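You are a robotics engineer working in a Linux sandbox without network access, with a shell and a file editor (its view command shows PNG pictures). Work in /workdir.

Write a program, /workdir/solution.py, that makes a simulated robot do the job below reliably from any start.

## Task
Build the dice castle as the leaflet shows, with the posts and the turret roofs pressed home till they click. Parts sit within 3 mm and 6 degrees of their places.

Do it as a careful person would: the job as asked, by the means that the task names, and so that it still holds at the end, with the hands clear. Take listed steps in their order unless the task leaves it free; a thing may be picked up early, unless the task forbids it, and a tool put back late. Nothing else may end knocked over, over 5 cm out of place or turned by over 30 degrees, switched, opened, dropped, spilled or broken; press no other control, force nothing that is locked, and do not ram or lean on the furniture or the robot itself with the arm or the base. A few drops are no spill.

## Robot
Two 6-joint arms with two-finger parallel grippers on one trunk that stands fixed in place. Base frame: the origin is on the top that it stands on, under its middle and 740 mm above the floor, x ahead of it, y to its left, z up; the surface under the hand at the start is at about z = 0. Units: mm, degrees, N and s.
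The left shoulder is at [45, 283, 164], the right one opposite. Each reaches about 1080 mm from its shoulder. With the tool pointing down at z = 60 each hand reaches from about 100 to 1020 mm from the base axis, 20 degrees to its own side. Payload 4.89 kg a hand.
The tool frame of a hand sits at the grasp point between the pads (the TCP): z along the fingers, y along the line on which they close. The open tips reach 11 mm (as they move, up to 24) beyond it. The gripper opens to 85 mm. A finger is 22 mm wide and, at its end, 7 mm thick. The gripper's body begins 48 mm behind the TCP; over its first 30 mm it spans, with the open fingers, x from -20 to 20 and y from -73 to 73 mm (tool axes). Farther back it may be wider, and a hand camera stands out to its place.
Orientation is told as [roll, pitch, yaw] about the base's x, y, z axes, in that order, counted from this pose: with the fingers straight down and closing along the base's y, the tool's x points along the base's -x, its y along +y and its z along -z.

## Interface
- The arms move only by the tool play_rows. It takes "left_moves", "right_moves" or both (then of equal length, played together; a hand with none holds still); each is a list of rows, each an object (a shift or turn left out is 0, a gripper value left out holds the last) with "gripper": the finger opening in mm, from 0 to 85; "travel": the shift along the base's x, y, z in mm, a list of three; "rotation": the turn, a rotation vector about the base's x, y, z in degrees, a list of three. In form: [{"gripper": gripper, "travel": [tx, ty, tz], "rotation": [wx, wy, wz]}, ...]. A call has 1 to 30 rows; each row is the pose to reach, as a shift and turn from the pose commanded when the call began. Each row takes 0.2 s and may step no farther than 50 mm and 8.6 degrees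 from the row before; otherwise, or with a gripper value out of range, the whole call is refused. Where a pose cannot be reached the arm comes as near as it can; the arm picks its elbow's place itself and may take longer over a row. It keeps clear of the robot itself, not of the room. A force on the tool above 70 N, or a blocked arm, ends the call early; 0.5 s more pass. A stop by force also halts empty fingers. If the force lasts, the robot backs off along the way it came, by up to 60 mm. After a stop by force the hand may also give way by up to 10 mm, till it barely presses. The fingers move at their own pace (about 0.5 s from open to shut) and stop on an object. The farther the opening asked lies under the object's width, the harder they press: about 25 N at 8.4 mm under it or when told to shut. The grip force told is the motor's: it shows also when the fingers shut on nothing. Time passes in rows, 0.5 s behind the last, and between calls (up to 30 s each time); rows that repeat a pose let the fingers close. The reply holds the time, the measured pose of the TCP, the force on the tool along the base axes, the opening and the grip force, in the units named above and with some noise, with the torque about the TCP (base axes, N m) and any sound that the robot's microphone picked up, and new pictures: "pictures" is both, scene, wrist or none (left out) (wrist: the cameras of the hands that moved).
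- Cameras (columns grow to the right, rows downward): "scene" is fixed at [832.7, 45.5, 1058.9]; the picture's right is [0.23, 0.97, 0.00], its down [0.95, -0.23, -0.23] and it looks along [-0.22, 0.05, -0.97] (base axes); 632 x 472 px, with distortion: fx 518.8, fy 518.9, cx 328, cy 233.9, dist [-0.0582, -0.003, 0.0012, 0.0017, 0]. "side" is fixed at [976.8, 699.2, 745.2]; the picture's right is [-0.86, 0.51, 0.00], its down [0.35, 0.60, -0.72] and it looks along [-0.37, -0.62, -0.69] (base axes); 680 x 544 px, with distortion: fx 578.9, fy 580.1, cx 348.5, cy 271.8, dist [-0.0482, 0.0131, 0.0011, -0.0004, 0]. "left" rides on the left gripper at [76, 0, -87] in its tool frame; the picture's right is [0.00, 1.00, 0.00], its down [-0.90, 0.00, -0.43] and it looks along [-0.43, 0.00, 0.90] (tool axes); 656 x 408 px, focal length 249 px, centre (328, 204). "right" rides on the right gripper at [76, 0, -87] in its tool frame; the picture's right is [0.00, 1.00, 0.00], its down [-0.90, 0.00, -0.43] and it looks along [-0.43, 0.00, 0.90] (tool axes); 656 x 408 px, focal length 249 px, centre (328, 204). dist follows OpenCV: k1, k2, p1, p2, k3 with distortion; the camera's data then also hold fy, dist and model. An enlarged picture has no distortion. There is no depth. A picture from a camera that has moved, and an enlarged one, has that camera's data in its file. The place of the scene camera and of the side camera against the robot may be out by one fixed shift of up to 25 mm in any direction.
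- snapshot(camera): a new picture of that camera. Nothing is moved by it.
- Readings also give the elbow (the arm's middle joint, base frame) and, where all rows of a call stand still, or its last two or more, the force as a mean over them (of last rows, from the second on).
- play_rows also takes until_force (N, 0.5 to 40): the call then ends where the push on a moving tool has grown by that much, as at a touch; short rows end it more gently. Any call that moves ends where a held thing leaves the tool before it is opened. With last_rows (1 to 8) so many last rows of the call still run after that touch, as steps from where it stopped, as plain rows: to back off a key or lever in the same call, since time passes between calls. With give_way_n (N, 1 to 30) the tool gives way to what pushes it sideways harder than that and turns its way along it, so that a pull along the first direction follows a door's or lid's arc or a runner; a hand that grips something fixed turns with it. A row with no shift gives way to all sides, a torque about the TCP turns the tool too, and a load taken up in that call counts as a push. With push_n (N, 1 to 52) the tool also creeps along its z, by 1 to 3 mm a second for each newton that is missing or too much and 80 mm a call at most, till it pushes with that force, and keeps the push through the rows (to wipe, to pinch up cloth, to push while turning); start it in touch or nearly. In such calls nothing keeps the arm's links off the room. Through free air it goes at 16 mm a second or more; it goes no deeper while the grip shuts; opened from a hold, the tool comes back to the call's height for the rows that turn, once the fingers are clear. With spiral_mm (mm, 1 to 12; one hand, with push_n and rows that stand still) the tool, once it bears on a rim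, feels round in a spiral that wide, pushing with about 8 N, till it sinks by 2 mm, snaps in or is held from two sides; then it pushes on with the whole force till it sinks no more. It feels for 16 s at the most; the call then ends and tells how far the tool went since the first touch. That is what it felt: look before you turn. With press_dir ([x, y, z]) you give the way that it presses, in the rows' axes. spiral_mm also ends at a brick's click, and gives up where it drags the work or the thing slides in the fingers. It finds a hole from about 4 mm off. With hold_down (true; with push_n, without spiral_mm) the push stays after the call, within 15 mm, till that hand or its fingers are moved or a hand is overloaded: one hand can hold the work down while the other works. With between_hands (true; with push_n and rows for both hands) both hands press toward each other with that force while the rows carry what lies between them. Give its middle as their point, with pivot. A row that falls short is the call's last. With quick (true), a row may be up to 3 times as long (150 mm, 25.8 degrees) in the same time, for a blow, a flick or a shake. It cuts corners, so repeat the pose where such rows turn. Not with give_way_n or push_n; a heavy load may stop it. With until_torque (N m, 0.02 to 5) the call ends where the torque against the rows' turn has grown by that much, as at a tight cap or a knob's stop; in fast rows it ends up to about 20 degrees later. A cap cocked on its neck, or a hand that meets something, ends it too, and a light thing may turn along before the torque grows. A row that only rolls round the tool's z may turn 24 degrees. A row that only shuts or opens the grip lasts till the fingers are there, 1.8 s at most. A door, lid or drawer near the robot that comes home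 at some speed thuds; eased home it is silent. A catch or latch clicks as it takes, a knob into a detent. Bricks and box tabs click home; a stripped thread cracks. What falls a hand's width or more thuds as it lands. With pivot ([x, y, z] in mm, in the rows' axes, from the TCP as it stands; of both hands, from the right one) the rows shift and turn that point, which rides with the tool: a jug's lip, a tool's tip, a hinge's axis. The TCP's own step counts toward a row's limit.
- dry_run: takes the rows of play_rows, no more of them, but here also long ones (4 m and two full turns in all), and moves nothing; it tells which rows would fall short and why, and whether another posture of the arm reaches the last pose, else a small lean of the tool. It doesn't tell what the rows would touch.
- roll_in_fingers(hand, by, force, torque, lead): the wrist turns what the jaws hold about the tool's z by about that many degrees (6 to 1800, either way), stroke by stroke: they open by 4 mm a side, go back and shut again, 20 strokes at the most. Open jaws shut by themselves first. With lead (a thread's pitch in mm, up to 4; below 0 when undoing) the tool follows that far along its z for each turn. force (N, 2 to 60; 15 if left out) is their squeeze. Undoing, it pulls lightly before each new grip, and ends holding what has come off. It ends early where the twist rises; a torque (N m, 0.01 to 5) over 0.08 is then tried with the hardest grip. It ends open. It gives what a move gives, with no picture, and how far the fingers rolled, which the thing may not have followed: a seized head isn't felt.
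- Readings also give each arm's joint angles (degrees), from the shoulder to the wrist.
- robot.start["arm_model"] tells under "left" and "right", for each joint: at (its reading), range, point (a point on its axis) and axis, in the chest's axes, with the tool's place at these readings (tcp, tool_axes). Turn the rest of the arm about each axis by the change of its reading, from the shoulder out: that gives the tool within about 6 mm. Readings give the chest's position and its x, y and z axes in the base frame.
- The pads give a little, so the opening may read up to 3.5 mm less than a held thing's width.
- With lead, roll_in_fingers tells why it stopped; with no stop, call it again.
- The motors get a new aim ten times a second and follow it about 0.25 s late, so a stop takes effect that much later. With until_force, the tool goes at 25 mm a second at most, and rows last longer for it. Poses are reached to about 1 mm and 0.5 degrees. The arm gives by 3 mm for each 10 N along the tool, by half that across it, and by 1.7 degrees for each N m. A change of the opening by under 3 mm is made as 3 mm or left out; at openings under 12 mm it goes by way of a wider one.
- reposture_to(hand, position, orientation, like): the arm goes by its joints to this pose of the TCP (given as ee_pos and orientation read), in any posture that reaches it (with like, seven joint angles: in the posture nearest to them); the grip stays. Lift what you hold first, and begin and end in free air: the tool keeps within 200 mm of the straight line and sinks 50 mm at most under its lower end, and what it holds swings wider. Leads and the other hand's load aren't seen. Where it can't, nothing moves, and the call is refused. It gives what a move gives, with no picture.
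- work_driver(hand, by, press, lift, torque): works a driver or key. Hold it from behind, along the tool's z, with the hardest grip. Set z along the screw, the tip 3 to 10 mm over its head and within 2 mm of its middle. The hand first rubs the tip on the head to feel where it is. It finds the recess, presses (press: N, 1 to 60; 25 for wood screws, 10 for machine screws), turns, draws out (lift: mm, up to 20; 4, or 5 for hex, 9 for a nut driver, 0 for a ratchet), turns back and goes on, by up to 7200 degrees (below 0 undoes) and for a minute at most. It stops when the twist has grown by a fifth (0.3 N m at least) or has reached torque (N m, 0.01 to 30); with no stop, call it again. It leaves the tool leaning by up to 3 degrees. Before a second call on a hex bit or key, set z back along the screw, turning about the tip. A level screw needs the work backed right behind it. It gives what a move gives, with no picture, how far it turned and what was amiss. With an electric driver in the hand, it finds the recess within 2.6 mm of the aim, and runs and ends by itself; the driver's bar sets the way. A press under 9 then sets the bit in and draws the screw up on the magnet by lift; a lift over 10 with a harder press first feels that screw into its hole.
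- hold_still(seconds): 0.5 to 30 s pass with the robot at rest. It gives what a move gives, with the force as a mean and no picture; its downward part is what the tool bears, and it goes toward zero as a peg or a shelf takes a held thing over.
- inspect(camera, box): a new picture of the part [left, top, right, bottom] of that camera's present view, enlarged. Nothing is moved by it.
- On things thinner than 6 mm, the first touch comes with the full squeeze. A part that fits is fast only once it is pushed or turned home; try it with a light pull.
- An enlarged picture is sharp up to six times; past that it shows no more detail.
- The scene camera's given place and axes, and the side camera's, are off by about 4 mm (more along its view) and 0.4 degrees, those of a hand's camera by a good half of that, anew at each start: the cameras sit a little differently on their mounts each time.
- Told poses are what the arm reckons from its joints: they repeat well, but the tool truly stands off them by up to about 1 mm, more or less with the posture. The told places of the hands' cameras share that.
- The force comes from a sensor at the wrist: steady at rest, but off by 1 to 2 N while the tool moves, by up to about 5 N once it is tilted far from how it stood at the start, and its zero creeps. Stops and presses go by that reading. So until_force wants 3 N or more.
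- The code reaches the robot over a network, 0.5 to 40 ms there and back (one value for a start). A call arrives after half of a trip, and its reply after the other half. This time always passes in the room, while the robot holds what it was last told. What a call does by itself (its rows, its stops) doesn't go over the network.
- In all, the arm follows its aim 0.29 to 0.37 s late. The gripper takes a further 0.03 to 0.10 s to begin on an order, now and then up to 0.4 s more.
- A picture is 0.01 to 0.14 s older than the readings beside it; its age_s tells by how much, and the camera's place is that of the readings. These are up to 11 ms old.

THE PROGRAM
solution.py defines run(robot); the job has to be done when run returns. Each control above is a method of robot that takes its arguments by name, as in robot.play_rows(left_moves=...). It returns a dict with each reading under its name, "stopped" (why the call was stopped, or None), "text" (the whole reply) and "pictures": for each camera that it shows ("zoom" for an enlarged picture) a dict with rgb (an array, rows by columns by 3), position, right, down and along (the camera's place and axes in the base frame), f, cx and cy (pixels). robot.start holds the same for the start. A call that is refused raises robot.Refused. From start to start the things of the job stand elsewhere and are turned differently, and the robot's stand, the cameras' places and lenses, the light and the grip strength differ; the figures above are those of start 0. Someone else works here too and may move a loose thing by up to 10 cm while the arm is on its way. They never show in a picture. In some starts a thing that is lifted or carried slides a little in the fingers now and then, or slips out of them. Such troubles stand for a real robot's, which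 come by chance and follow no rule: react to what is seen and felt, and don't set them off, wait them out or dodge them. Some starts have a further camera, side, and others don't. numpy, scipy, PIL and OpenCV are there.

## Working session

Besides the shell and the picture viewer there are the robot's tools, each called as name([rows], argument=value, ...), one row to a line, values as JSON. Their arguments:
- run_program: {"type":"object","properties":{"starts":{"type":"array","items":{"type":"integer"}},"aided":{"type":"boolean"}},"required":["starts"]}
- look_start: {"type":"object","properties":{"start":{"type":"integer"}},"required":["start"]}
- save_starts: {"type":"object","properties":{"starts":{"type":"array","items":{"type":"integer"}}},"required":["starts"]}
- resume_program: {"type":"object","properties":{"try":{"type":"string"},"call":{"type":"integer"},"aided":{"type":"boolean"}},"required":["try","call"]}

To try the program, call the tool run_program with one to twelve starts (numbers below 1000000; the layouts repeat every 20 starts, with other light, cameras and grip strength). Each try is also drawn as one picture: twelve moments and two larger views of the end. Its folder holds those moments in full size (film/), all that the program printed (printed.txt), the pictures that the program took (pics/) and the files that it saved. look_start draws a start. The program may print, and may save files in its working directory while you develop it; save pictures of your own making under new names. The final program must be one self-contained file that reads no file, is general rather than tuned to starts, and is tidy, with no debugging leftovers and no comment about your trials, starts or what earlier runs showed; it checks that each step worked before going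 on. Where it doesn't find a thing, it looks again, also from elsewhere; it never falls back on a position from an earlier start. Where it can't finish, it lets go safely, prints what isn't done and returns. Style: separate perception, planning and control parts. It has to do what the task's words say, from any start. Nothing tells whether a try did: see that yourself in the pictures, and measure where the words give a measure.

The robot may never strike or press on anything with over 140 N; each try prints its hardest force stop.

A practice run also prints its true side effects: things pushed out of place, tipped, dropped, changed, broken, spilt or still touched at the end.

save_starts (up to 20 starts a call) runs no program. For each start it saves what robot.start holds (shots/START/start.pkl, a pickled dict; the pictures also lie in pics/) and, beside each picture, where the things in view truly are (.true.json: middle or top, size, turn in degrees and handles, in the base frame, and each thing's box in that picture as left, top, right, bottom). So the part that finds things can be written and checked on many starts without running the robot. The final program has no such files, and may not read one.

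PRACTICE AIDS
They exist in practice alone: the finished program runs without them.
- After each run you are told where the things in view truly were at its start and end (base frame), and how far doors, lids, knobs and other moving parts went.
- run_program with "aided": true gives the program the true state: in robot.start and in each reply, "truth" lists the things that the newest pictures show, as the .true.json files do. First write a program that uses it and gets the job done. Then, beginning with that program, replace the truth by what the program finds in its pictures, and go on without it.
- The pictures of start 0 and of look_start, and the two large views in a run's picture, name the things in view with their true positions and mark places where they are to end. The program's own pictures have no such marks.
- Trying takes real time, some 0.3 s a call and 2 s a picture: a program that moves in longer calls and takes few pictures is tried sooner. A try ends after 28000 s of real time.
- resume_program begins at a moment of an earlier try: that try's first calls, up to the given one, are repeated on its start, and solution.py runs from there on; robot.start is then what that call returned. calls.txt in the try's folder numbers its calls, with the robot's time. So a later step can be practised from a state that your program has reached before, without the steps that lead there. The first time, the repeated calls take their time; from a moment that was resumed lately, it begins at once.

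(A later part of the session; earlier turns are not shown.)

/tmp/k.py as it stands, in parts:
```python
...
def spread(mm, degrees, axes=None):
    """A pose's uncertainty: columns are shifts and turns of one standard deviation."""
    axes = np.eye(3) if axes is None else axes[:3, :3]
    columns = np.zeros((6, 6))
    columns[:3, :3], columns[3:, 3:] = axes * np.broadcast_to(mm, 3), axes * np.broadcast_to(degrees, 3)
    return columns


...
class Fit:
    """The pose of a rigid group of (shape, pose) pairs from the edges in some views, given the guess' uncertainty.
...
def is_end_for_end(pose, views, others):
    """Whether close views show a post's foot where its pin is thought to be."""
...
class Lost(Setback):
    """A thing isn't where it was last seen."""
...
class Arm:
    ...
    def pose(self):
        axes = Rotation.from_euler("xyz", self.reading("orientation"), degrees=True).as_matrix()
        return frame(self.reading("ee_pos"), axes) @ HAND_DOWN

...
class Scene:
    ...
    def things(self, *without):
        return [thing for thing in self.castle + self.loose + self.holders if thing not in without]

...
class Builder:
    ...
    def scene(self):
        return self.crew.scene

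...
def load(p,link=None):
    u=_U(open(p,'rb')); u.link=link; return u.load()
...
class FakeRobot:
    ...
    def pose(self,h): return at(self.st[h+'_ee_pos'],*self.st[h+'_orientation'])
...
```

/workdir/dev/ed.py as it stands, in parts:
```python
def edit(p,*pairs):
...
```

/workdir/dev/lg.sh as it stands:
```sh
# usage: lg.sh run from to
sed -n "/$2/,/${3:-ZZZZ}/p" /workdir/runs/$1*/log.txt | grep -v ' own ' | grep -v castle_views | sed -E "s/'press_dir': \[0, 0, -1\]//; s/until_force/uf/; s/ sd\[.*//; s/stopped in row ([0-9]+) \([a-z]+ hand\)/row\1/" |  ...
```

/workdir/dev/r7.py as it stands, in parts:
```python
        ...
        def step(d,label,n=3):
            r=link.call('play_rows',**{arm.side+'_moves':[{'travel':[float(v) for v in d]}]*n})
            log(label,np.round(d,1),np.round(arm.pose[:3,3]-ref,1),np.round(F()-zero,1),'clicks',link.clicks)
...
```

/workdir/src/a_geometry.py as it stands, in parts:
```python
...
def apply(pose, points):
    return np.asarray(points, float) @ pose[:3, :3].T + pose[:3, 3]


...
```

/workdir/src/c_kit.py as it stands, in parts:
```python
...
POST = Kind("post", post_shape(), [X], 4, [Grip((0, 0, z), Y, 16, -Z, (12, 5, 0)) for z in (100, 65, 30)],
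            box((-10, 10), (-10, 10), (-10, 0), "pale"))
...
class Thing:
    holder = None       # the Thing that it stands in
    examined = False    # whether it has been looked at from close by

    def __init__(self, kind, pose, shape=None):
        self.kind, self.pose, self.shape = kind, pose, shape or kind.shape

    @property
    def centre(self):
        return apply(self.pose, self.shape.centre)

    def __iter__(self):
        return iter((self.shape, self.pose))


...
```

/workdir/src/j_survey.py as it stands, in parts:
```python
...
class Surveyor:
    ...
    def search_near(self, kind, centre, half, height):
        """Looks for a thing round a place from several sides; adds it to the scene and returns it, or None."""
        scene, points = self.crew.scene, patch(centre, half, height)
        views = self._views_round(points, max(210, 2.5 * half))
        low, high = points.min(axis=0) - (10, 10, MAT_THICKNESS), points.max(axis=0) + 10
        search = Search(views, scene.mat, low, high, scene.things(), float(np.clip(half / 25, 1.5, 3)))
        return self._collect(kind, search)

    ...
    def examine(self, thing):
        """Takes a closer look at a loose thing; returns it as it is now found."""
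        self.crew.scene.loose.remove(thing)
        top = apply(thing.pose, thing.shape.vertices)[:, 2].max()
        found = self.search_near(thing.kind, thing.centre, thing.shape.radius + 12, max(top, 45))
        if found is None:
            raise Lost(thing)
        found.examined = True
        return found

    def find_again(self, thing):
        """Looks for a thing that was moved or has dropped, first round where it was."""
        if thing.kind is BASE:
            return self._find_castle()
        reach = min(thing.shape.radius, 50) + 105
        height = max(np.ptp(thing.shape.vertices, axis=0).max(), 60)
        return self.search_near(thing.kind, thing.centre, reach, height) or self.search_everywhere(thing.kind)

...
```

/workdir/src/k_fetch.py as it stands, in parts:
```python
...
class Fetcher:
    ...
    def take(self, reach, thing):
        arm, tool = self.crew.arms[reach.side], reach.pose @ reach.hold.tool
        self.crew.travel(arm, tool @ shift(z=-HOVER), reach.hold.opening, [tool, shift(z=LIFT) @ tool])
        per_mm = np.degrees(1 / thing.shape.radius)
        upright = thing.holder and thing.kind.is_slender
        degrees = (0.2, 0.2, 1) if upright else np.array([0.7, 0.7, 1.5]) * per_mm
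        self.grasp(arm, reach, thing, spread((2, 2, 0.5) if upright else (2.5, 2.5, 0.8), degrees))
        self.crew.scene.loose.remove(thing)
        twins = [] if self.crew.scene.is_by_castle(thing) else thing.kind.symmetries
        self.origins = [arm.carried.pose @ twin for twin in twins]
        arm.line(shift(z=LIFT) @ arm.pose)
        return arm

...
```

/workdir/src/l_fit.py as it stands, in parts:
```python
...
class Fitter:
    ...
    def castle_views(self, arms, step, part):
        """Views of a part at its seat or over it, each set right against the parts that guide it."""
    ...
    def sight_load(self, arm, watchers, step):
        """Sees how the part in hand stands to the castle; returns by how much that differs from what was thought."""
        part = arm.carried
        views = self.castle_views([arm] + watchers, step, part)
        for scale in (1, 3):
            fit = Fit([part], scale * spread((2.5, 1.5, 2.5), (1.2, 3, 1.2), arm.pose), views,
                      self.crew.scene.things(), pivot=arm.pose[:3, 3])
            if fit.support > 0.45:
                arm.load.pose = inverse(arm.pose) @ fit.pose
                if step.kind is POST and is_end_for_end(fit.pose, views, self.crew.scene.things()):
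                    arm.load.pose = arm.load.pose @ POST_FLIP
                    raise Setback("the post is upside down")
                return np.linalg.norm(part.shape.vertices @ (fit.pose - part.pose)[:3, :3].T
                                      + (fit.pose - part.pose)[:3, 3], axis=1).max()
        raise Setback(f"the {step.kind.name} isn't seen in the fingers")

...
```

resume_program(try="025_start36", call=106, aided=true)

```text
start 36: the program ran to its end; ended at 455 s after 100 calls; force stops 0; side effects: none; picture: runs/029_start36/film.png
truly, at the start (base frame, mm): dice ramp middle [460.0, -37.0, 26.0], turned 66.0 degrees; battlement ring middle [627.0, -180.0, 19.0], turned 71.0 degrees; gate wall middle [501.0, 175.0, 56.0], turned 90.0 degrees; plain wall middle [501.0, 275.0, 56.0], turned 90.0 degrees; window wall middle [530.0, 359.0, 62.0], turned -180.0 degrees; window wall middle [530.0, 419.0, 62.0], turned -180.0 degrees; orange baffle middle [634.0, 175.0, 46.0], turned 90.0 degrees; yellow baffle middle [631.0, 285.0, 58.0], turned 90.0 degrees; banner middle [730.0, 185.0, 44.0], turned 90.0 degrees; banner middle [730.0, 285.0, 44.0], turned 90.0 degrees; corner post middle [500.0, -95.0, 71.0], turned 90.0 degrees; corner post middle [500.0, -160.0, 71.0], turned 90.0 degrees; corner post middle [500.0, -225.0, 71.0], turned 90.0 degrees; corner post middle [500.0, -290.0, 71.0], turned 90.0 degrees; turret roof middle [423.0, -136.0, 8.0], turned 15.0 degrees; turret roof middle [525.0, -58.0, 14.0], turned 167.0 degrees
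truly, at the end (base frame, mm): dice ramp middle [583.0, 35.0, 29.0], turned 90.0 degrees; battlement ring middle [627.0, -180.0, 19.0], turned 71.0 degrees; gate wall middle [502.0, 175.0, 56.0], turned 90.0 degrees; plain wall middle [502.0, 275.0, 56.0], turned 90.0 degrees; window wall middle [530.0, 358.0, 62.0], turned 180.0 degrees; window wall middle [530.0, 418.0, 62.0], turned 180.0 degrees; orange baffle middle [634.0, 175.0, 46.0], turned 90.0 degrees; yellow baffle middle [631.0, 285.0, 58.0], turned 90.0 degrees; banner middle [730.0, 185.0, 44.0], turned 90.0 degrees; banner middle [730.0, 285.0, 44.0], turned 90.0 degrees; corner post middle [547.0, -1.0, 75.0], turned 89.0 degrees; corner post middle [547.0, 71.0, 75.0], turned 0.0 degrees; corner post middle [619.0, 71.0, 75.0], turned 89.0 degrees; corner post middle [619.0, -1.0, 75.0], turned 91.0 degrees; turret roof middle [423.0, -136.0, 8.0], turned 15.0 degrees; turret roof middle [518.0, -75.0, 14.0], turned -123.0 degrees
stopped at 5 []
```

```bash
cd /workdir; W=150 sh dev/lg.sh 029_start36 "STEP" | grep -v "saved search" | grep -v STATE | head -70; echo /workdir/runs/025_start36/state_5a1.pkl > dev/resume.txt; echo 6 > dev/upto.txt
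```

```text
[   82] STEP 2 post
[   99]   search post 3 views -> [564.9  -7.3  18.3] rpy[-91.4  71.6 175.3] tilt 90 s0.69 truth-model [ -0.6 -27.8  -3.9] tilt 90 turn None (8s)
[  110]   search post 3 views -> [ 558.4 -136.2   13.9] rpy[-86.9  89.9  -0.2] tilt 90 s0.71 truth-model [-0.6 -8.7  0.1] tilt 90 turn None (0s)
[  110] FLIPPED
[  111]   plan post [564.8 -24.4  14. ] rpy[93.1 89.9 -0.2] truth-model [ -0.7 -10.7   0.1] tilt 90 turn None 2.8 l30w16>l60
[  117]    fit1 grasp post v1 sup0.73 d[ 0.1 -1.1  0.5 -0.1  0.  -0.1]
[  119]   #125 t317.3 l {'uf': 5} pos[558.8, -137.3, 35.6] F[1.6, -0.1, -1.0] w30.0  
[  132]    fit3 sight_load post v2 sup0.63 d[-0.3 -1.5  0.2 -0.3 -0.1 -0.2]
[  132]    fit4 <genexpr> ? v2 sup0.09 d[-0.1 -0.1  0.2 -0.   0.1  0. ]
[  133]    fit5 <genexpr> ? v2 sup0.00 d[-0.  0.  0. -0.  0.  0.]
[  135]    fit7 sight_load post v2 sup0.65 d[-0.   0.1  2.7  0.1 -0.1  0. ]
[  135]    fit8 <genexpr> ? v2 sup0.29 d[-0.2  0.3 -0.2  0.1  0.  -0. ]
[  135]    fit9 <genexpr> ? v2 sup0.08 d[ 0.   0.  -0.4  0.   0.  -0. ]
[  137]    fit11 sight_load post v2 sup0.69 d[ 0.3  0.1 -2.8  0.   0.  -0.1]
[  137]    fit12 <genexpr> ? v2 sup0.43 d[-0.4 -0.5 -0.9 -0.1  0.1 -0. ]
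[  138]    fit13 <genexpr> ? v2 sup0.18 d[-0.   0.1 -0.3  0.1  0.   0. ]
[  140]    fit15 sight_load post v2 sup0.69 d[-0.1  0.   1.5 -0.  -0.  -0.1]
[  140]    fit16 <genexpr> ? v2 sup0.29 d[ 0.2 -0.1 -0.1 -0.  -0.  -0. ]
[  140]    fit17 <genexpr> ? v2 sup0.15 d[-0.2 -0.2  0.3 -0.   0.   0. ]
[  142]    fit19 sight_load post v2 sup0.71 d[-0.1 -0.2 -3.5 -0.   0.1  0.1]
[  142]    fit20 <genexpr> ? v2 sup0.55 d[ 0.2 -0.  -0.1 -0.1 -0.  -0. ]
[  142]    fit21 <genexpr> ? v2 sup0.11 d[ 0.1  0.   0.   0.  -0.   0. ]
[  144]   #145 t348.9 l {'uf': 6} pos[547.6, 92.8, 129.7] F[-6.2, 0.0, -0.3] w16.0  
[  146]    fit23 <lambda> post v2 sup0.88 d[-0.1 -0.   1.3  0.  -0.1  0.4]
[  152]   #153 t365.6 l {'uf': 3} pos[547.8, 70.8, 164.8] F[-0.7, -0.3, 0.5] w0.0 row11: TOUCH 
[  154]   #156 t369.2 l {} pos[547.5, 70.4, 163.2] F[-1.1, 0.8, 18.7] w0.0 heard: snap 
[  155]    truth-model [-0.1  0.1  0. ] tilt 0 turn None clicks 2
[  155] STEP 3 post
[  155]   plan post [ 499.9 -290.1   16. ] rpy[-0.  -0.  -1.4] truth-model [0.1 0.1 0. ] tilt 0 turn None 0.0 r0w16>r0
[  157]    fit24 grasp post v1 sup0.90 d[ 0.1 -0.2  0.1 -0.1  0.   1. ]
[  158]   #161 t377.4 r {'uf': 5} pos[500.3, -290.1, 128.3] F[-0.5, 0.6, 0.1] w30.0  
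[  170]    fit26 sight_load post v2 sup0.79 d[-0.1 -0.1 -0.1  0.   0.1 -0.2]
[  170]    fit27 <genexpr> ? v2 sup0.66 d[ 0.1  0.2 -0.  -0.1  0.   0. ]
[  170]    fit28 <genexpr> ? v2 sup0.16 d[ 0.5 -0.7  0.3  0.2  0.1  0. ]
[  173]    fit30 sight_load post v2 sup0.77 d[-0.3 -0.5  0.1 -0.   0.  -0.6]
[  173]    fit31 <genexpr> ? v2 sup0.64 d[-0.1  0.3  0.  -0.1 -0.1 -0. ]
[  173]    fit32 <genexpr> ? v2 sup0.21 d[ 0.3 -0.7  0.3  0.2  0.1  0. ]
[  176]   #172 t400.7 r {'uf': 6} pos[619.1, -0.7, 133.3] F[-0.1, 0.6, 0.5] w16.0 row12: TOUCH 
[  181]   #175 t404.4 r {} pos[618.6, -1.1, 132.3] F[-1.6, -0.4, 18.5] w16.0 heard: snap 
[  189]    fit34 <lambda> post v2 sup0.82 d[-0.1  0.   0.1 -0.1  0.1  0.3]
[  189]    truth-model [ 0.   0.2 -0. ] tilt 0 turn None clicks 3
[  189] STEP 4 post
[  189]   plan post [ 499.8 -224.9   16. ] rpy[ 0.   0.  -3.5] truth-model [ 0.2 -0.1  0. ] tilt 0 turn None 0.0 l0w16>l0
[  194]    fit35 grasp post v1 sup0.82 d[ 1.  -1.1 -0.1  0.1 -0.   0.4]
[  195]   #188 t427.2 l {'uf': 5} pos[501.2, -226.2, 128.7] F[-0.8, -0.1, -0.1] w30.0  
[  206]    fit37 sight_load post v2 sup0.84 d[-1.5  0.2 -1.1  0.3  0.7  0.6]
[  206]    fit38 <genexpr> ? v2 sup0.52 d[-0.2  0.   0.5  0.1 -0.1 -0. ]
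[  206]    fit39 <genexpr> ? v2 sup0.39 d[ 0.1 -1.2  0.5  0.3  0.1  0. ]
[  209]    fit41 sight_load post v2 sup0.85 d[-0.1  0.1  0.5 -0.  -0.   0.4]
[  209]    fit42 <genexpr> ? v2 sup0.53 d[-0.2  0.3  0.5  0.  -0.   0. ]
[  209]    fit43 <genexpr> ? v2 sup0.17 d[ 0.1 -0.2  0.4  0.1  0.   0. ]
[  212]   #198 t447.4 l {'uf': 6} pos[619.8, 70.8, 133.9] F[-0.9, -0.1, 0.9] w16.0 row13: TOUCH 
[  216]   #201 t451.0 l {} pos[619.5, 71.0, 132.6] F[-1.0, -0.1, 19.4] w16.0 heard: snap 
[  220]    fit45 <lambda> post v2 sup0.85 d[-0.  -0.1  0.2  0.1  0.  -0.5]
[  220]    truth-model [-0.1  0.2  0. ] tilt 0 turn None clicks 4
```

resume_program(try="025_start36", call=208, aided=true)

```text
start 36: the program ran to its end; ended at 584 s after 44 calls; force stops 0; side effects: none; picture: runs/030_start36/film.png
truly, at the start (base frame, mm): dice ramp middle [460.0, -37.0, 26.0], turned 66.0 degrees; battlement ring middle [627.0, -180.0, 19.0], turned 71.0 degrees; gate wall middle [501.0, 175.0, 56.0], turned 90.0 degrees; plain wall middle [501.0, 275.0, 56.0], turned 90.0 degrees; window wall middle [530.0, 359.0, 62.0], turned -180.0 degrees; window wall middle [530.0, 419.0, 62.0], turned -180.0 degrees; orange baffle middle [634.0, 175.0, 46.0], turned 90.0 degrees; yellow baffle middle [631.0, 285.0, 58.0], turned 90.0 degrees; banner middle [730.0, 185.0, 44.0], turned 90.0 degrees; banner middle [730.0, 285.0, 44.0], turned 90.0 degrees; corner post middle [500.0, -95.0, 71.0], turned 90.0 degrees; corner post middle [500.0, -160.0, 71.0], turned 90.0 degrees; corner post middle [500.0, -225.0, 71.0], turned 90.0 degrees; corner post middle [500.0, -290.0, 71.0], turned 90.0 degrees; turret roof middle [423.0, -136.0, 8.0], turned 15.0 degrees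; turret roof middle [525.0, -58.0, 14.0], turned 167.0 degrees
truly, at the end (base frame, mm): dice ramp middle [583.0, 35.0, 29.0], turned 90.0 degrees; battlement ring middle [627.0, -180.0, 19.0], turned 71.0 degrees; gate wall middle [502.0, 175.0, 56.0], turned 90.0 degrees; plain wall middle [547.0, 35.0, 70.0], turned 90.0 degrees; window wall middle [530.0, 357.0, 61.0], turned 180.0 degrees; window wall middle [530.0, 417.0, 61.0], turned 180.0 degrees; orange baffle middle [634.0, 175.0, 46.0], turned 90.0 degrees; yellow baffle middle [631.0, 285.0, 58.0], turned 90.0 degrees; banner middle [730.0, 185.0, 44.0], turned 90.0 degrees; banner middle [730.0, 285.0, 44.0], turned 90.0 degrees; corner post middle [547.0, -1.0, 75.0], turned 89.0 degrees; corner post middle [619.0, -1.0, 75.0], turned 179.0 degrees; corner post middle [619.0, 71.0, 75.0], turned 89.0 degrees; corner post middle [547.0, 71.0, 75.0], turned 89.0 degrees; turret roof middle [423.0, -136.0, 8.0], turned 15.0 degrees; turret roof middle [518.0, -75.0, 14.0], turned -123.0 degrees
stopped at 6 []
```

```bash
cd /workdir; W=150 sh dev/lg.sh 030_start36 "STEP" | grep -v "saved search" | grep -v STATE | head -40
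```

```text
[  102] STEP 5 plain wall
[  114]   search plain wall 3 views -> [610.7 276.    8.9] rpy[127.7  89.  -52.1] tilt 91 s0.90 truth-model [-0.7  0.1 -0.3] tilt 90 turn None (2s)
[  125]   search plain wall 3 views -> [509.9 275.3   8.4] rpy[79.  88.5 78.9] tilt 90 s0.76 truth-model [ 0.1  0.7 -0.7] tilt 90 turn None (2s)
[  127]   plan plain wall [509.9 275.3   8.4] rpy[79.  88.5 78.9] truth-model [ 0.1  0.7 -0.7] tilt 90 turn None 4.6 l2w63>>r0
[  131]    fit1 grasp plain wall v1 sup0.96 d[ 0.2 -0.2  0.1 -0.9  0.5 -0. ]
[  133]   #227 t532.3 l {'uf': 5} pos[555.9, 274.9, 19.8] F[-0.7, 0.1, 2.9] w77.5  
[  149]    fit2 grasp plain wall v1 sup0.75 d[-1.9  2.7  3.8  1.4  1.1  0.1]
[  151]   #236 t552.5 r {'uf': 5} pos[650.8, -134.2, 352.1] F[-1.9, 0.4, -0.5] w27.9  
[  163]    fit6 sight_load plain wall v2 sup0.78 d[-0.5 -0.1 -1.6 -0.1  0.4  0.2]
[  166]    fit10 sight_load plain wall v2 sup0.81 d[ 0.2  0.3  0.4 -0.1 -0.1  0.1]
[  174]   #248 t581.4 r {'uf': 6} pos[546.8, 34.4, 125.4] F[-0.7, 0.4, 0.6] w3.2 row29: TOUCH 
[  178]    fit14 <lambda> plain wall v2 sup0.84 d[ 0.4 -0.7  0.4 -0.6  0.1  0.7]
[  178]    truth-model [-0.   0.1 -0. ] tilt 0 turn None clicks 4
```

```bash
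cd /workdir; cat > /tmp/e.py <<'E'
exec(open('/workdir/dev/ed.py').read())
edit('c_kit.py',("""    examined = False    # whether it has been looked at from close by
""","""    examined = False    # whether it has been looked at from close by
    stood = False       # in a hand: whether it came straight out of its holder
"""))
edit('k_fetch.py',("""        self.crew.scene.loose.remove(thing)
        twins""","""        self.crew.scene.loose.remove(thing)
        arm.load.stood = bool(thing.holder)
        twins"""))
edit('l_fit.py',("if step.kind is POST and is_end_for_end(fit.pose, views, self.crew.scene.things()):","if step.kind is POST and not arm.load.stood and is_end_for_end(fit.pose, views, others):"),
 ("""        part = arm.carried
        views = self.castle_views([arm] + watchers, step, part)
        for scale in (1, 3):
            fit = Fit([part], scale * spread((2.5, 1.5, 2.5), (1.2, 3, 1.2), arm.pose), views,
                      self.crew.scene.things(), pivot=arm.pose[:3, 3])
""","""        part, others = arm.carried, self.crew.scene.things()
        views = self.castle_views([arm] + watchers, step, part)
        for scale in (1, 3):
            uncertainty = scale * spread((2.5, 1.5, 2.5), (1.2, 3, 1.2), arm.pose)
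            fit = Fit([part], uncertainty, views, others, pivot=arm.pose[:3, 3])
"""))
edit('j_survey.py',(('''        """Takes a closer look at a loose thing; returns''','''    def find_again'''),
'''        """Takes closer looks at a loose thing till one has it in its middle; returns it as it is then found."""
        for _ in range(3):
            self.crew.scene.loose.remove(thing)
            top = apply(thing.pose, thing.shape.vertices)[:, 2].max()
            expected, thing = thing, self.search_near(thing.kind, thing.centre, thing.shape.radius + 12, max(top, 45))
            if thing is None:
                raise Lost(expected)
            if np.linalg.norm(thing.centre - expected.centre) < 12:
                break
        thing.examined = True
        return thing

'''))
E
python3 /tmp/e.py; sh dev/mk.sh dev/trace.py dev/r2.py; echo 18 > dev/upto.txt
```

```text
(no output)
```

run_program(starts=[60,72,54,55,56,57], aided=true)

```text
start 60: the program ran to its end; ended at 1462 s after 679 calls; force stops 0; side effects: none; picture: runs/031_start60/film.png
truly, at the start (base frame, mm): dice ramp middle [434.0, -144.0, 23.0], turned 9.0 degrees; battlement ring middle [401.0, -250.0, 16.0], turned 13.0 degrees; gate wall middle [501.0, 175.0, 56.0], turned 90.0 degrees; plain wall middle [501.0, 275.0, 56.0], turned 90.0 degrees; window wall middle [530.0, 359.0, 62.0], turned -180.0 degrees; window wall middle [530.0, 419.0, 62.0], turned -180.0 degrees; orange baffle middle [652.0, 442.0, 24.0], turned 105.0 degrees; yellow baffle middle [631.0, 285.0, 58.0], turned 90.0 degrees; banner middle [730.0, 185.0, 44.0], turned 90.0 degrees; banner middle [730.0, 285.0, 44.0], turned 90.0 degrees; corner post middle [500.0, -95.0, 71.0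], turned 90.0 degrees; corner post middle [500.0, -160.0, 71.0], turned 90.0 degrees; corner post middle [500.0, -225.0, 71.0], turned 90.0 degrees; corner post middle [500.0, -290.0, 71.0], turned 90.0 degrees; turret roof middle [500.0, 29.0, 14.0], turned 161.0 degrees; turret roof middle [735.0, -108.0, 14.0], turned 115.0 degrees
truly, at the end (base frame, mm): dice ramp middle [584.0, 35.0, 29.0], turned 90.0 degrees; battlement ring middle [584.0, 35.0, 145.0], turned 0.0 degrees; gate wall middle [619.0, 34.0, 70.0], turned 90.0 degrees; plain wall middle [547.0, 34.0, 70.0], turned 90.0 degrees; window wall middle [583.0, 71.0, 76.0], turned -180.0 degrees; window wall middle [584.0, -1.0, 76.0], turned -179.0 degrees; orange baffle middle [603.0, 35.0, 98.0], turned 90.0 degrees; yellow baffle middle [564.0, 35.0, 109.0], turned 90.0 degrees; banner middle [715.0, -12.0, 58.0], turned 90.0 degrees; banner middle [715.0, 82.0, 58.0], turned 90.0 degrees; corner post middle [547.0, -1.0, 75.0], turned 90.0 degrees; corner post middle [547.0, 71.0, 75.0], turned 90.0 degrees; corner post middle [619.0, 71.0, 75.0], turned 89.0 degrees; corner post middle [619.0, -1.0, 75.0], turned 90.0 degrees; turret roof middle [620.0, -1.0, 167.0], turned -114.0 degrees; turret roof middle [620.0, 71.0, 167.0], turned 31.0 degrees
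BUILT clicks 8 ['8:window wall lost', '12:roof lost']

start 72: the program ran to its end; ended at 1247 s after 561 calls; force stops 0; side effects: none; picture: runs/031_start72/film.png
truly, at the start (base frame, mm): dice ramp middle [472.0, 98.0, 26.0], turned 92.0 degrees; battlement ring middle [615.0, -35.0, 19.0], turned 90.0 degrees; gate wall middle [501.0, 275.0, 56.0], turned 90.0 degrees; plain wall middle [501.0, 375.0, 56.0], turned 90.0 degrees; window wall middle [530.0, 459.0, 62.0], turned -180.0 degrees; window wall middle [530.0, 519.0, 62.0], turned -180.0 degrees; orange baffle middle [634.0, 275.0, 46.0], turned 90.0 degrees; yellow baffle middle [631.0, 385.0, 58.0], turned 90.0 degrees; banner middle [730.0, 285.0, 44.0], turned 90.0 degrees; banner middle [730.0, 385.0, 44.0], turned 90.0 degrees; corner post middle [500.0, 5.0, 71.0], turned 90.0 degrees; corner post middle [500.0, -60.0, 71.0], turned 90.0 degrees; corner post middle [500.0, -125.0, 71.0], turned 90.0 degrees; corner post middle [500.0, -190.0, 71.0], turned 90.0 degrees; turret roof middle [679.0, -136.0, 14.0], turned -22.0 degrees; turret roof middle [559.0, -140.0, 14.0], turned 42.0 degrees
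truly, at the end (base frame, mm): dice ramp middle [584.0, 135.0, 29.0], turned 90.0 degrees; battlement ring middle [583.0, 135.0, 145.0], turned 180.0 degrees; gate wall middle [619.0, 135.0, 70.0], turned 90.0 degrees; plain wall middle [547.0, 135.0, 70.0], turned 90.0 degrees; window wall middle [583.0, 99.0, 76.0], turned -180.0 degrees; window wall middle [583.0, 171.0, 76.0], turned -179.0 degrees; orange baffle middle [602.0, 134.0, 98.0], turned 90.0 degrees; yellow baffle middle [564.0, 135.0, 109.0], turned 90.0 degrees; banner middle [715.0, 88.0, 58.0], turned 90.0 degrees; banner middle [715.0, 182.0, 58.0], turned 90.0 degrees; corner post middle [547.0, 99.0, 75.0], turned 90.0 degrees; corner post middle [547.0, 171.0, 75.0], turned 90.0 degrees; corner post middle [619.0, 171.0, 75.0], turned 89.0 degrees; corner post middle [619.0, 99.0, 75.0], turned 90.0 degrees; turret roof middle [619.0, 99.0, 167.0], turned -71.0 degrees; turret roof middle [619.0, 171.0, 167.0], turned -123.0 degrees
BUILT clicks 8 []

start 54: the program ran to its end; ended at 1940 s after 1009 calls; force stops 0; side effects: none; picture: runs/031_start54/film.png
truly, at the start (base frame, mm): dice ramp middle [716.0, -195.0, 26.0], turned -92.0 degrees; battlement ring middle [403.0, -199.0, 16.0], turned -72.0 degrees; gate wall middle [501.0, 175.0, 56.0], turned 90.0 degrees; plain wall middle [501.0, 275.0, 56.0], turned 90.0 degrees; window wall middle [530.0, 359.0, 62.0], turned -180.0 degrees; window wall middle [530.0, 419.0, 62.0], turned -180.0 degrees; orange baffle middle [612.0, 354.0, 27.0], turned 6.0 degrees; yellow baffle middle [631.0, 285.0, 58.0], turned 90.0 degrees; banner middle [730.0, 185.0, 44.0], turned 90.0 degrees; banner middle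 [730.0, 285.0, 44.0], turned 90.0 degrees; corner post middle [500.0, -95.0, 71.0], turned 90.0 degrees; corner post middle [500.0, -160.0, 71.0], turned 90.0 degrees; corner post middle [500.0, -225.0, 71.0], turned 90.0 degrees; corner post middle [500.0, -290.0, 71.0], turned 90.0 degrees; turret roof middle [498.0, 16.0, 14.0], turned 177.0 degrees; turret roof middle [535.0, -244.0, 14.0], turned -74.0 degrees
truly, at the end (base frame, mm): dice ramp middle [584.0, 35.0, 29.0], turned 90.0 degrees; battlement ring middle [583.0, 35.0, 145.0], turned 0.0 degrees; gate wall middle [620.0, 35.0, 70.0], turned 90.0 degrees; plain wall middle [548.0, 35.0, 70.0], turned 90.0 degrees; window wall middle [584.0, -1.0, 76.0], turned -180.0 degrees; window wall middle [584.0, 71.0, 76.0], turned -179.0 degrees; orange baffle middle [603.0, 35.0, 98.0], turned 90.0 degrees; yellow baffle middle [564.0, 35.0, 109.0], turned 90.0 degrees; banner middle [716.0, 82.0, 58.0], turned 90.0 degrees; banner middle [716.0, -12.0, 58.0], turned 90.0 degrees; corner post middle [620.0, -1.0, 75.0], turned 90.0 degrees; corner post middle [620.0, 71.0, 75.0], turned 90.0 degrees; corner post middle [548.0, -1.0, 75.0], turned 90.0 degrees; corner post middle [548.0, 71.0, 75.0], turned 90.0 degrees; turret roof middle [619.0, 71.0, 167.0], turned -179.0 degrees; turret roof middle [619.0, -1.0, 167.0], turned -62.0 degrees
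BUILT clicks 7 []

start 55: the program ran to its end; ended at 1252 s after 563 calls; force stops 0; side effects: none; picture: runs/031_start55/film.png
truly, at the start (base frame, mm): dice ramp middle [569.0, -262.0, 26.0], turned 11.0 degrees; battlement ring middle [620.0, -105.0, 19.0], turned -98.0 degrees; gate wall middle [501.0, 175.0, 56.0], turned 90.0 degrees; plain wall middle [501.0, 275.0, 56.0], turned 90.0 degrees; window wall middle [530.0, 359.0, 62.0], turned -180.0 degrees; window wall middle [530.0, 419.0, 62.0], turned -180.0 degrees; orange baffle middle [634.0, 175.0, 46.0], turned 90.0 degrees; yellow baffle middle [631.0, 285.0, 58.0], turned 90.0 degrees; banner middle [730.0, 185.0, 44.0], turned 90.0 degrees; banner middle [730.0, 285.0, 44.0], turned 90.0 degrees; corner post middle [500.0, -95.0, 71.0], turned 90.0 degrees; corner post middle [500.0, -160.0, 71.0], turned 90.0 degrees; corner post middle [500.0, -225.0, 71.0], turned 90.0 degrees; corner post middle [500.0, -290.0, 71.0], turned 90.0 degrees; turret roof middle [700.0, -156.0, 14.0], turned 68.0 degrees; turret roof middle [678.0, -270.0, 14.0], turned 73.0 degrees
truly, at the end (base frame, mm): dice ramp middle [584.0, 36.0, 29.0], turned 90.0 degrees; battlement ring middle [583.0, 35.0, 145.0], turned -180.0 degrees; gate wall middle [619.0, 35.0, 70.0], turned 90.0 degrees; plain wall middle [547.0, 35.0, 70.0], turned 90.0 degrees; window wall middle [583.0, -1.0, 76.0], turned -179.0 degrees; window wall middle [583.0, 71.0, 76.0], turned 180.0 degrees; orange baffle middle [603.0, 34.0, 98.0], turned 90.0 degrees; yellow baffle middle [564.0, 34.0, 109.0], turned 90.0 degrees; banner middle [715.0, -12.0, 58.0], turned 90.0 degrees; banner middle [715.0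, 82.0, 58.0], turned 91.0 degrees; corner post middle [547.0, -1.0, 75.0], turned 90.0 degrees; corner post middle [619.0, -1.0, 75.0], turned 89.0 degrees; corner post middle [619.0, 71.0, 75.0], turned 90.0 degrees; corner post middle [547.0, 71.0, 75.0], turned 91.0 degrees; turret roof middle [546.0, 71.0, 167.0], turned 130.0 degrees; turret roof middle [619.0, -1.0, 167.0], turned -51.0 degrees
BUILT clicks 8 []

start 56: the program ran to its end; ended at 1202 s after 549 calls; force stops 0; side effects: none; picture: runs/031_start56/film.png
truly, at the start (base frame, mm): dice ramp middle [460.0, -37.0, 26.0], turned 66.0 degrees; battlement ring middle [627.0, -180.0, 19.0], turned 71.0 degrees; gate wall middle [501.0, 175.0, 56.0], turned 90.0 degrees; plain wall middle [501.0, 275.0, 56.0], turned 90.0 degrees; window wall middle [530.0, 359.0, 62.0], turned -180.0 degrees; window wall middle [530.0, 419.0, 62.0], turned -180.0 degrees; orange baffle middle [634.0, 175.0, 46.0], turned 90.0 degrees; yellow baffle middle [631.0, 285.0, 58.0], turned 90.0 degrees; banner middle [730.0, 185.0, 44.0], turned 90.0 degrees; banner middle [730.0, 285.0, 44.0], turned 90.0 degrees; corner post middle [500.0, -95.0, 71.0], turned 90.0 degrees; corner post middle [500.0, -160.0, 71.0], turned 90.0 degrees; corner post middle [500.0, -225.0, 71.0], turned 90.0 degrees; corner post middle [500.0, -290.0, 71.0], turned 90.0 degrees; turret roof middle [423.0, -136.0, 8.0], turned 15.0 degrees; turret roof middle [525.0, -58.0, 14.0], turned 167.0 degrees
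truly, at the end (base frame, mm): dice ramp middle [584.0, 35.0, 29.0], turned 90.0 degrees; battlement ring middle [583.0, 35.0, 145.0], turned 90.0 degrees; gate wall middle [619.0, 35.0, 70.0], turned 90.0 degrees; plain wall middle [547.0, 35.0, 70.0], turned 90.0 degrees; window wall middle [583.0, -1.0, 76.0], turned 179.0 degrees; window wall middle [583.0, 71.0, 76.0], turned 180.0 degrees; orange baffle middle [603.0, 35.0, 98.0], turned 90.0 degrees; yellow baffle middle [564.0, 34.0, 109.0], turned 90.0 degrees; banner middle [715.0, -12.0, 58.0], turned 89.0 degrees; banner middle [715.0, 82.0, 58.0], turned 90.0 degrees; corner post middle [547.0, 71.0, 75.0], turned 90.0 degrees; corner post middle [619.0, -1.0, 75.0], turned 90.0 degrees; corner post middle [619.0, 71.0, 75.0], turned 90.0 degrees; corner post middle [547.0, -1.0, 75.0], turned 90.0 degrees; turret roof middle [619.0, 71.0, 167.0], turned 129.0 degrees; turret roof middle [619.0, -1.0, 167.0], turned -33.0 degrees
BUILT clicks 8 []

start 57: the program ran to its end; ended at 1297 s after 564 calls; force stops 0; side effects: none; picture: runs/031_start57/film.png
truly, at the start (base frame, mm): dice ramp middle [645.0, -232.0, 26.0], turned -146.0 degrees; battlement ring middle [631.0, -91.0, 19.0], turned 6.0 degrees; gate wall middle [501.0, 175.0, 56.0], turned 90.0 degrees; plain wall middle [501.0, 275.0, 56.0], turned 90.0 degrees; window wall middle [530.0, 359.0, 62.0], turned -180.0 degrees; window wall middle [529.0, 417.0, 61.0], turned -180.0 degrees; orange baffle middle [601.0, 441.0, 24.0], turned -70.0 degrees; yellow baffle middle [631.0, 285.0, 58.0], turned 90.0 degrees; banner middle [730.0, 185.0, 44.0], turned 90.0 degrees; banner middle [730.0, 285.0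, 44.0], turned 90.0 degrees; corner post middle [500.0, -95.0, 71.0], turned 90.0 degrees; corner post middle [500.0, -160.0, 71.0], turned 90.0 degrees; corner post middle [500.0, -225.0, 71.0], turned 90.0 degrees; corner post middle [500.0, -290.0, 71.0], turned 90.0 degrees; turret roof middle [541.0, -53.0, 14.0], turned -118.0 degrees; turret roof middle [486.0, 4.0, 14.0], turned 58.0 degrees
truly, at the end (base frame, mm): dice ramp middle [583.0, 35.0, 29.0], turned 90.0 degrees; battlement ring middle [583.0, 35.0, 145.0], turned 0.0 degrees; gate wall middle [619.0, 36.0, 70.0], turned 90.0 degrees; plain wall middle [547.0, 35.0, 70.0], turned 90.0 degrees; window wall middle [583.0, 71.0, 76.0], turned -180.0 degrees; window wall middle [583.0, -1.0, 76.0], turned -180.0 degrees; orange baffle middle [602.0, 35.0, 98.0], turned 90.0 degrees; yellow baffle middle [564.0, 35.0, 109.0], turned 90.0 degrees; banner middle [715.0, 82.0, 58.0], turned 91.0 degrees; banner middle [715.0, -12.0, 58.0], turned 90.0 degrees; corner post middle [547.0, -1.0, 75.0], turned 90.0 degrees; corner post middle [547.0, 71.0, 75.0], turned 90.0 degrees; corner post middle [619.0, 71.0, 75.0], turned 89.0 degrees; corner post middle [619.0, -1.0, 75.0], turned 91.0 degrees; turret roof middle [547.0, 71.0, 167.0], turned 147.0 degrees; turret roof middle [619.0, 71.0, 167.0], turned -138.0 degrees
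BUILT clicks 8 ['13:roof lost']
```

```bash
cd /workdir; grep -E "STEP|heard|PRINT|clicks|leant" runs/031_start54/log.txt | cut -c1-150 | head -70; grep -c leant runs/031*/log.txt
```

```text
[  158] STEP 0 ramp
[  223]    truth-model [-0.2  0.  -1. ] tilt 0 turn None clicks 0
[  223] STEP 1 post
[  253]   #79 t206.2 l {} pos[547.5, -0.7, 132.8] F[0.6, -2.8, 19.3] w16.1 heard: snap 
[  258]    truth-model [-0.1  0.  -0. ] tilt 0 turn None clicks 1
[  258] STEP 2 post
[  282]   #103 t246.4 r {} pos[547.6, 71.1, 132.0] F[0.1, -1.1, 18.9] w16.1 heard: snap 
[  285]    truth-model [-0.2  0.  -0. ] tilt 0 turn None clicks 2
[  285] STEP 3 post
[  309]   #126 t287.9 l {} pos[619.0, -0.6, 132.2] F[-0.6, 0.4, 18.2] w16.1 heard: snap 
[  313]    truth-model [-0.1  0.1  0. ] tilt 0 turn None clicks 3
[  313] STEP 4 post
[  341]   #151 t331.5 l {} pos[619.3, 71.3, 132.1] F[-2.4, 0.3, 19.6] w16.1 heard: snap 
[  346]    truth-model [-0.2  0.1  0. ] tilt 0 turn None clicks 4
[  346] STEP 5 plain wall
[  374]    truth-model [-0.2  0.  -0. ] tilt 0 turn None clicks 4
[  374] STEP 6 gate wall
[  404]    truth-model [-0.2  0.1  0. ] tilt 0 turn None clicks 4
[  404] STEP 7 window wall
[  433]   #210 t457.7 l {'until_force': 6} pos[584.0, -1.4, 135.2] F[-0.1, -0.4, 0.6] w3.1 heard: pop, pop / stopped in row 30 (left hand): TOUCH 
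[  434]   #211 t459.0 l {} pos[584.0, -1.4, 135.2] F[-0.1, -0.2, 0.1] w16.9 heard: snap 
[  496]   #260 t529.2 l {} pos[546.3, -1.1, 163.6] F[-0.6, 0.3, 14.1] w0.0 heard: snap 
[  496]    truth-model [-0.1  1.   0.5] tilt 0 turn None clicks 4
[  496] STEP 8 window wall
[  521]   #275 t563.5 l {'until_force': 6} pos[584.5, 70.6, 135.5] F[0.5, -1.3, 0.4] w3.1 heard: pop / stopped in row 30 (left hand): TOUCH 
[  522]   #276 t564.8 l {} pos[584.5, 70.6, 135.5] F[0.3, -0.7, -0.2] w16.9 heard: snap 
[  525]    truth-model [-0.2  0.   0.5] tilt 0 turn None clicks 4
[  525] STEP 9 orange baffle
[  636]    truth-model [ 0.6  0.1 -0.4] tilt 1 turn None clicks 4
[  636] STEP 10 yellow baffle
[  667]    truth-model [ 0.   0.  -1.4] tilt 4 turn None clicks 4
[  667] STEP 11 ring
[  703]   #377 t819.6 l {'until_force': 6} pos[622.2, 35.2, 164.8] F[0.3, -0.6, 0.8] w8.8 heard: pop / stopped in row 13 (left hand): TOUCH 
[  704]   #378 t820.9 l {} pos[622.3, 35.2, 164.8] F[0.4, -0.7, 0.2] w23.1 heard: snap 
[  709]    truth-model [-0.2  0.   0.5] tilt 0 turn None clicks 4
[  709] STEP 12 roof
[  747]   #404 t877.8 r {} pos[547.6, -0.6, 176.2] F[-1.1, 1.3, 13.2] w24.4 heard: pop, snap 
[  748]   #405 t879.1 r {} pos[547.4, -0.5, 176.2] F[0.2, 0.3, 19.2] w24.4 heard: snap 
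[  750]   #406 t880.4 r {} pos[547.0, -1.2, 176.0] F[0.0, 1.4, 4.7] w24.4 heard: pop 
[  764]   #417 t899.1 r {} pos[547.0, -1.1, 206.4] F[0.2, -0.4, 20.4] w0.0 heard: snap 
[  765]    truth-model [ -49.1   17.  -152.6] tilt 115 turn None clicks 5
[  765] STEP 13 roof
[  810]   #441 t956.5 r {'until_force': 6} pos[534.4, 83.9, 172.8] F[-0.1, -2.1, 0.0] w24.4 heard: pop / stopped in row 11 (right hand): TOUCH 
[  811]   #442 t957.8 r {} pos[534.3, 83.9, 172.7] F[-0.1, -1.9, -1.4] w38.7 heard: snap 
[  828]   #452 t975.8 r {} pos[546.2, 71.1, 206.4] F[1.6, 0.8, 18.2] w0.0 heard: snap, pop 
[  831]   #454 t978.3 r {} pos[546.3, 71.1, 206.2] F[0.5, -0.3, 29.0] w0.0 heard: snap 
[  832]   #455 t979.2 r {} pos[545.6, 71.5, 226.3] F[-0.2, 0.2, -0.4] w0.0 heard: pop 
[  841]   #461 t988.4 r {} pos[547.2, 71.4, 206.7] F[1.1, 0.4, 21.1] w0.0 heard: snap 
[  841]   #462 t989.3 r {} pos[549.2, 71.8, 230.4] F[-0.2, -0.2, 0.2] w0.0 heard: pop 
[  848]   #467 t997.6 r {} pos[546.5, -0.7, 206.4] F[0.9, 0.5, 13.7] w0.0 heard: pop 
[  849]   #468 t998.9 r {} pos[546.6, -0.5, 206.4] F[0.5, -0.1, 20.4] w0.0 heard: snap 
[  863]   #476 t1008.6 r {} pos[548.6, 0.6, 226.6] F[-0.3, 0.0, 0.0] w0.0 heard: pop 
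[  872]   #482 t1018.0 r {} pos[546.6, -1.8, 206.3] F[-0.6, 0.6, 20.6] w0.0 heard: snap 
[  875]   #484 t1020.5 r {} pos[546.3, -1.4, 206.1] F[0.8, -2.0, 30.8] w0.0 heard: pop 
[  877]   #485 t1021.8 r {} pos[546.4, -1.7, 206.1] F[-0.1, 0.9, 30.5] w0.0 heard: snap 
[  922]   #513 t1062.5 r {} pos[547.0, 71.3, 206.5] F[0.9, 0.6, 14.8] w0.0 heard: snap 
[  923]    truth-model [ -49.2  -55.  -152.6] tilt 115 turn None clicks 6
[  923] STEP 14 roof
[  970]   #529 t1119.4 l {'until_force': 5} pos[501.5, 16.7, 34.4] F[-0.6, 0.0, 0.2] w39.3 heard: pop, pop 
[  986]   #533 t1130.4 l {} pos[735.1, -170.8, 445.5] F[-0.4, -0.2, 0.5] w23.9 heard: pop, pop 
[ 1063]   #571 t1228.5 l {} pos[619.0, -1.0, 206.9] F[0.4, -0.2, 17.2] w0.0 heard: snap, snap 
[ 1070]   #575 t1233.2 l {} pos[619.9, -2.5, 225.0] F[0.2, 0.0, 0.0] w0.0 heard: pop 
[ 1080]   #581 t1242.6 l {} pos[619.0, -1.6, 206.7] F[-0.3, 0.2, 19.5] w0.0 heard: snap 
[ 1094]   #590 t1255.8 l {} pos[547.6, 71.4, 206.7] F[0.1, 0.1, 14.6] w0.0 heard: snap 
[ 1104]   #596 t1263.0 l {} pos[549.2, 69.8, 226.0] F[0.1, -0.2, -0.1] w0.0 heard: pop 
[ 1110]   #601 t1270.8 l {} pos[547.2, 71.2, 206.7] F[0.2, 0.0, 14.5] w0.0 heard: snap 
[ 1123]   #608 t1279.5 l {} pos[548.1, 69.7, 225.9] F[0.2, -0.1, -0.3] w0.0 heard: pop 
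[ 1132]   #614 t1289.1 l {} pos[546.9, -1.3, 206.6] F[-1.0, 0.3, 20.7] w0.0 heard: snap 
[ 1148]   #624 t1303.5 l {} pos[619.9, 71.5, 181.0] F[-0.9, -0.2, 20.8] w0.0 heard: snap 
[ 1170]   #637 t1321.5 l {} pos[619.4, -0.8, 206.5] F[-1.2, -1.2, 31.6] w0.0 heard: pop 
runs/031_start54/log.txt:0
runs/031_start55/log.txt:0
runs/031_start56/log.txt:0
runs/031_start57/log.txt:0
runs/031_start60/log.txt:0
runs/031_start72/log.txt:0
```

```bash
cd /workdir; grep -E "STEP|heard|PRINT|clicks|leant|plan " runs/031_start54/log.txt | cut -c1-130 | tail -n +86 | head -70; grep -c "pop" runs/0{23,24,31}*/log.txt
```

```text
[ 1148]   #624 t1303.5 l {} pos[619.9, 71.5, 181.0] F[-0.9, -0.2, 20.8] w0.0 heard: snap 
[ 1170]   #637 t1321.5 l {} pos[619.4, -0.8, 206.5] F[-1.2, -1.2, 31.6] w0.0 heard: pop 
[ 1171]   #638 t1322.8 l {} pos[619.1, -0.8, 206.5] F[0.6, -0.3, 31.3] w0.0 heard: snap 
[ 1188]   #649 t1338.6 l {} pos[546.1, 71.3, 206.6] F[0.1, 0.0, 20.5] w0.0 heard: snap 
[ 1189]    truth-model [-0.1  1.1  0.4] tilt 0 turn None clicks 7
[ 1189] STEP 15 roof
[ 1211]   plan roof [ 623.  -168.8   21.9] rpy[178.6  64.6 -48.7] truth-model [-0.8 -0.2 -0.8] tilt 115 turn None 5.2 r40w25_r47
[ 1246]   plan roof [ 602.7 -156.3    6.4] rpy[ 1.  -1.   5.9] truth-model [ 0.6 -0.4  0. ] tilt 0 turn None 0.3 l1w25>l0
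[ 1276]   #699 t1475.7 l {} pos[618.6, 72.5, 177.4] F[1.4, -1.8, 17.8] w23.9 heard: snap 
[ 1277]   #700 t1477.0 l {} pos[618.1, 72.7, 177.4] F[1.1, -1.3, 2.1] w23.9 heard: pop, pop, pop 
[ 1288]   #710 t1490.5 l {} pos[619.2, 70.8, 206.6] F[-0.5, -0.3, 19.6] w0.0 heard: snap 
[ 1294]   #716 t1497.7 l {} pos[621.6, 70.9, 226.3] F[0.5, -0.7, -0.4] w0.0 heard: pop 
[ 1301]   #721 t1505.8 l {} pos[618.9, 70.6, 207.0] F[0.4, -0.5, 14.3] w0.0 heard: snap 
[ 1309]   #726 t1511.8 l {} pos[621.2, 70.7, 226.2] F[-0.3, -0.4, -0.7] w0.0 heard: pop 
[ 1320]   #734 t1528.9 l {} pos[619.3, -1.0, 206.7] F[-0.3, 0.0, 20.1] w0.0 heard: snap 
[ 1335]   #745 t1544.7 l {} pos[546.7, 71.1, 206.5] F[0.0, -0.5, 20.8] w0.0 heard: snap 
[ 1356]   #760 t1564.9 l {} pos[548.0, -2.8, 225.7] F[0.7, -0.5, -0.4] w0.0 heard: pop 
[ 1365]   #766 t1574.2 l {} pos[547.2, -0.8, 206.8] F[-0.9, 0.1, 21.0] w0.0 heard: snap 
[ 1370]   #770 t1578.9 l {} pos[549.1, -2.7, 225.4] F[-0.4, -0.3, -0.6] w0.0 heard: pop 
[ 1378]   #776 t1588.8 l {} pos[618.9, 71.0, 206.7] F[-0.6, -0.8, 20.4] w0.0 heard: snap 
[ 1388]   #783 t1597.7 l {} pos[619.1, 70.4, 206.5] F[-1.2, -0.5, 30.3] w0.0 heard: pop 
[ 1390]   #784 t1599.0 l {} pos[619.0, 70.4, 206.6] F[-0.4, -1.5, 29.9] w0.0 heard: snap 
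[ 1400]   #792 t1610.7 l {} pos[619.3, -0.8, 206.7] F[-0.6, -0.6, 17.9] w0.0 heard: pop 
[ 1402]   #793 t1611.9 l {} pos[619.1, -0.8, 206.7] F[0.6, -0.5, 24.9] w0.0 heard: snap 
[ 1407]   #796 t1615.4 l {} pos[620.1, -2.5, 225.5] F[0.1, -0.6, -0.5] w0.0 heard: pop 
[ 1414]   #802 t1624.8 l {} pos[618.9, -1.6, 206.7] F[-0.7, -0.3, 19.5] w0.0 heard: snap 
[ 1433]   #816 t1644.5 l {} pos[546.8, 70.9, 206.4] F[1.1, 0.4, 31.7] w0.0 heard: pop 
[ 1435]   #817 t1645.7 l {} pos[547.1, 70.8, 206.4] F[-0.4, -0.4, 32.1] w0.0 heard: snap 
[ 1437]   #819 t1647.9 l {} pos[550.8, 70.2, 226.0] F[-0.3, -0.3, -1.0] w0.0 heard: pop 
[ 1443]   #824 t1656.0 l {} pos[547.1, 70.1, 206.9] F[0.4, -0.9, 14.9] w0.0 heard: snap 
[ 1463]   #836 t1670.9 l {} pos[550.0, 70.0, 227.1] F[0.0, -0.9, -0.8] w0.0 heard: pop 
[ 1469]   #841 t1679.1 l {} pos[547.3, -0.8, 206.6] F[0.8, -0.6, 13.9] w0.0 heard: snap 
[ 1477]   #847 t1686.4 l {} pos[548.2, -2.5, 226.0] F[0.7, -0.2, -0.1] w0.0 heard: pop 
[ 1484]   #853 t1695.7 l {} pos[547.2, -1.1, 206.6] F[-0.1, -0.1, 20.3] w0.0 heard: snap 
[ 1491]   #857 t1700.8 l {} pos[546.5, -1.1, 206.2] F[1.6, -0.9, 30.4] w0.0 heard: pop 
[ 1492]   #858 t1702.1 l {} pos[546.7, -1.2, 206.2] F[0.8, -0.4, 30.8] w0.0 heard: snap 
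[ 1493]   #859 t1703.0 l {} pos[548.9, -3.2, 225.6] F[0.6, -1.0, -0.3] w0.0 heard: pop 
[ 1519]   #878 t1730.9 l {} pos[619.3, -1.3, 206.7] F[-0.8, -0.2, 31.3] w0.0 heard: pop 
[ 1524]   #881 t1734.7 l {} pos[619.2, -0.9, 206.8] F[-0.6, -2.4, 31.4] w0.0 heard: snap 
[ 1528]   #883 t1737.2 l {} pos[619.2, -1.2, 206.7] F[-0.7, -0.4, 31.7] w0.0 heard: pop 
[ 1538]   #890 t1747.8 l {} pos[547.4, 70.8, 206.4] F[-0.6, 0.0, 22.1] w0.0 heard: snap 
[ 1549]   #898 t1759.5 l {} pos[547.6, -1.0, 206.7] F[0.5, -0.6, 13.7] w0.0 heard: snap 
[ 1555]   #903 t1765.4 l {} pos[546.4, -2.7, 226.0] F[0.2, -0.7, -0.4] w0.0 heard: pop 
[ 1563]   #909 t1774.6 l {} pos[547.2, -1.5, 206.5] F[0.0, -1.0, 20.2] w0.0 heard: snap 
[ 1569]   #913 t1779.3 l {} pos[548.8, -1.2, 225.7] F[0.8, -1.0, -0.9] w0.0 heard: pop 
[ 1599]   #932 t1807.5 l {} pos[619.4, -0.9, 206.6] F[0.4, -0.8, 24.7] w0.0 heard: snap 
[ 1614]   #942 t1822.1 l {} pos[546.9, 70.7, 206.4] F[0.0, 0.7, 26.7] w0.0 heard: pop 
[ 1616]   #943 t1823.4 l {} pos[547.0, 70.8, 206.4] F[-0.8, -0.7, 32.2] w0.0 heard: snap 
[ 1619]   #945 t1825.9 l {} pos[546.5, 70.7, 206.3] F[1.3, 0.3, 30.9] w0.0 heard: pop 
[ 1620]   #946 t1827.2 l {} pos[546.8, 70.7, 206.4] F[0.0, -0.8, 31.4] w0.0 heard: snap 
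[ 1623]   #948 t1829.4 l {} pos[549.2, 69.5, 225.8] F[0.4, -1.3, -0.5] w0.0 heard: pop 
[ 1631]   #954 t1838.6 l {} pos[547.1, 72.0, 206.4] F[0.9, -1.2, 20.9] w0.0 heard: snap 
[ 1637]   #958 t1843.3 l {} pos[549.5, 70.7, 225.5] F[0.7, -0.8, -0.7] w0.0 heard: pop 
[ 1645]   #964 t1852.8 l {} pos[546.0, -1.0, 206.8] F[1.2, -1.2, 20.2] w0.0 heard: snap 
[ 1652]    truth-model [-0.2  0.1  0.4] tilt 0 turn None clicks 7
[ 1652] STEP 16 banner
[ 1652]   plan banner [730.3 284.6  18. ] rpy[-0.   0.  -0.1] truth-model [-0.3  0.4  0. ] tilt 0 turn None 0.0 l0w5>l0
[ 1677]    truth-model [0.6 0.1 0. ] tilt 0 turn None clicks 7
[ 1677] STEP 17 banner
[ 1677]   plan banner [730.6 184.8  18. ] rpy[  0.    0.  179.3] truth-model [-0.6  0.2 -0. ] tilt 0 turn None 0.0 l0w5>l0
[ 1703]    truth-model [0.5 0.1 0. ] tilt 0 turn None clicks 7
runs/023_start40/log.txt:0
runs/023_start44/log.txt:2
runs/023_start49/log.txt:2
runs/023_start51/log.txt:0
runs/023_start53/log.txt:0
runs/023_start59/log.txt:2
runs/024_start30/log.txt:1
runs/024_start32/log.txt:2
runs/024_start40/log.txt:0
runs/024_start44/log.txt:1
runs/024_start51/log.txt:5
runs/024_start53/log.txt:1
runs/031_start54/log.txt:40
runs/031_start55/log.txt:5
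runs/031_start56/log.txt:4
runs/031_start57/log.txt:1
runs/031_start60/log.txt:11
runs/031_start72/log.txt:5
```

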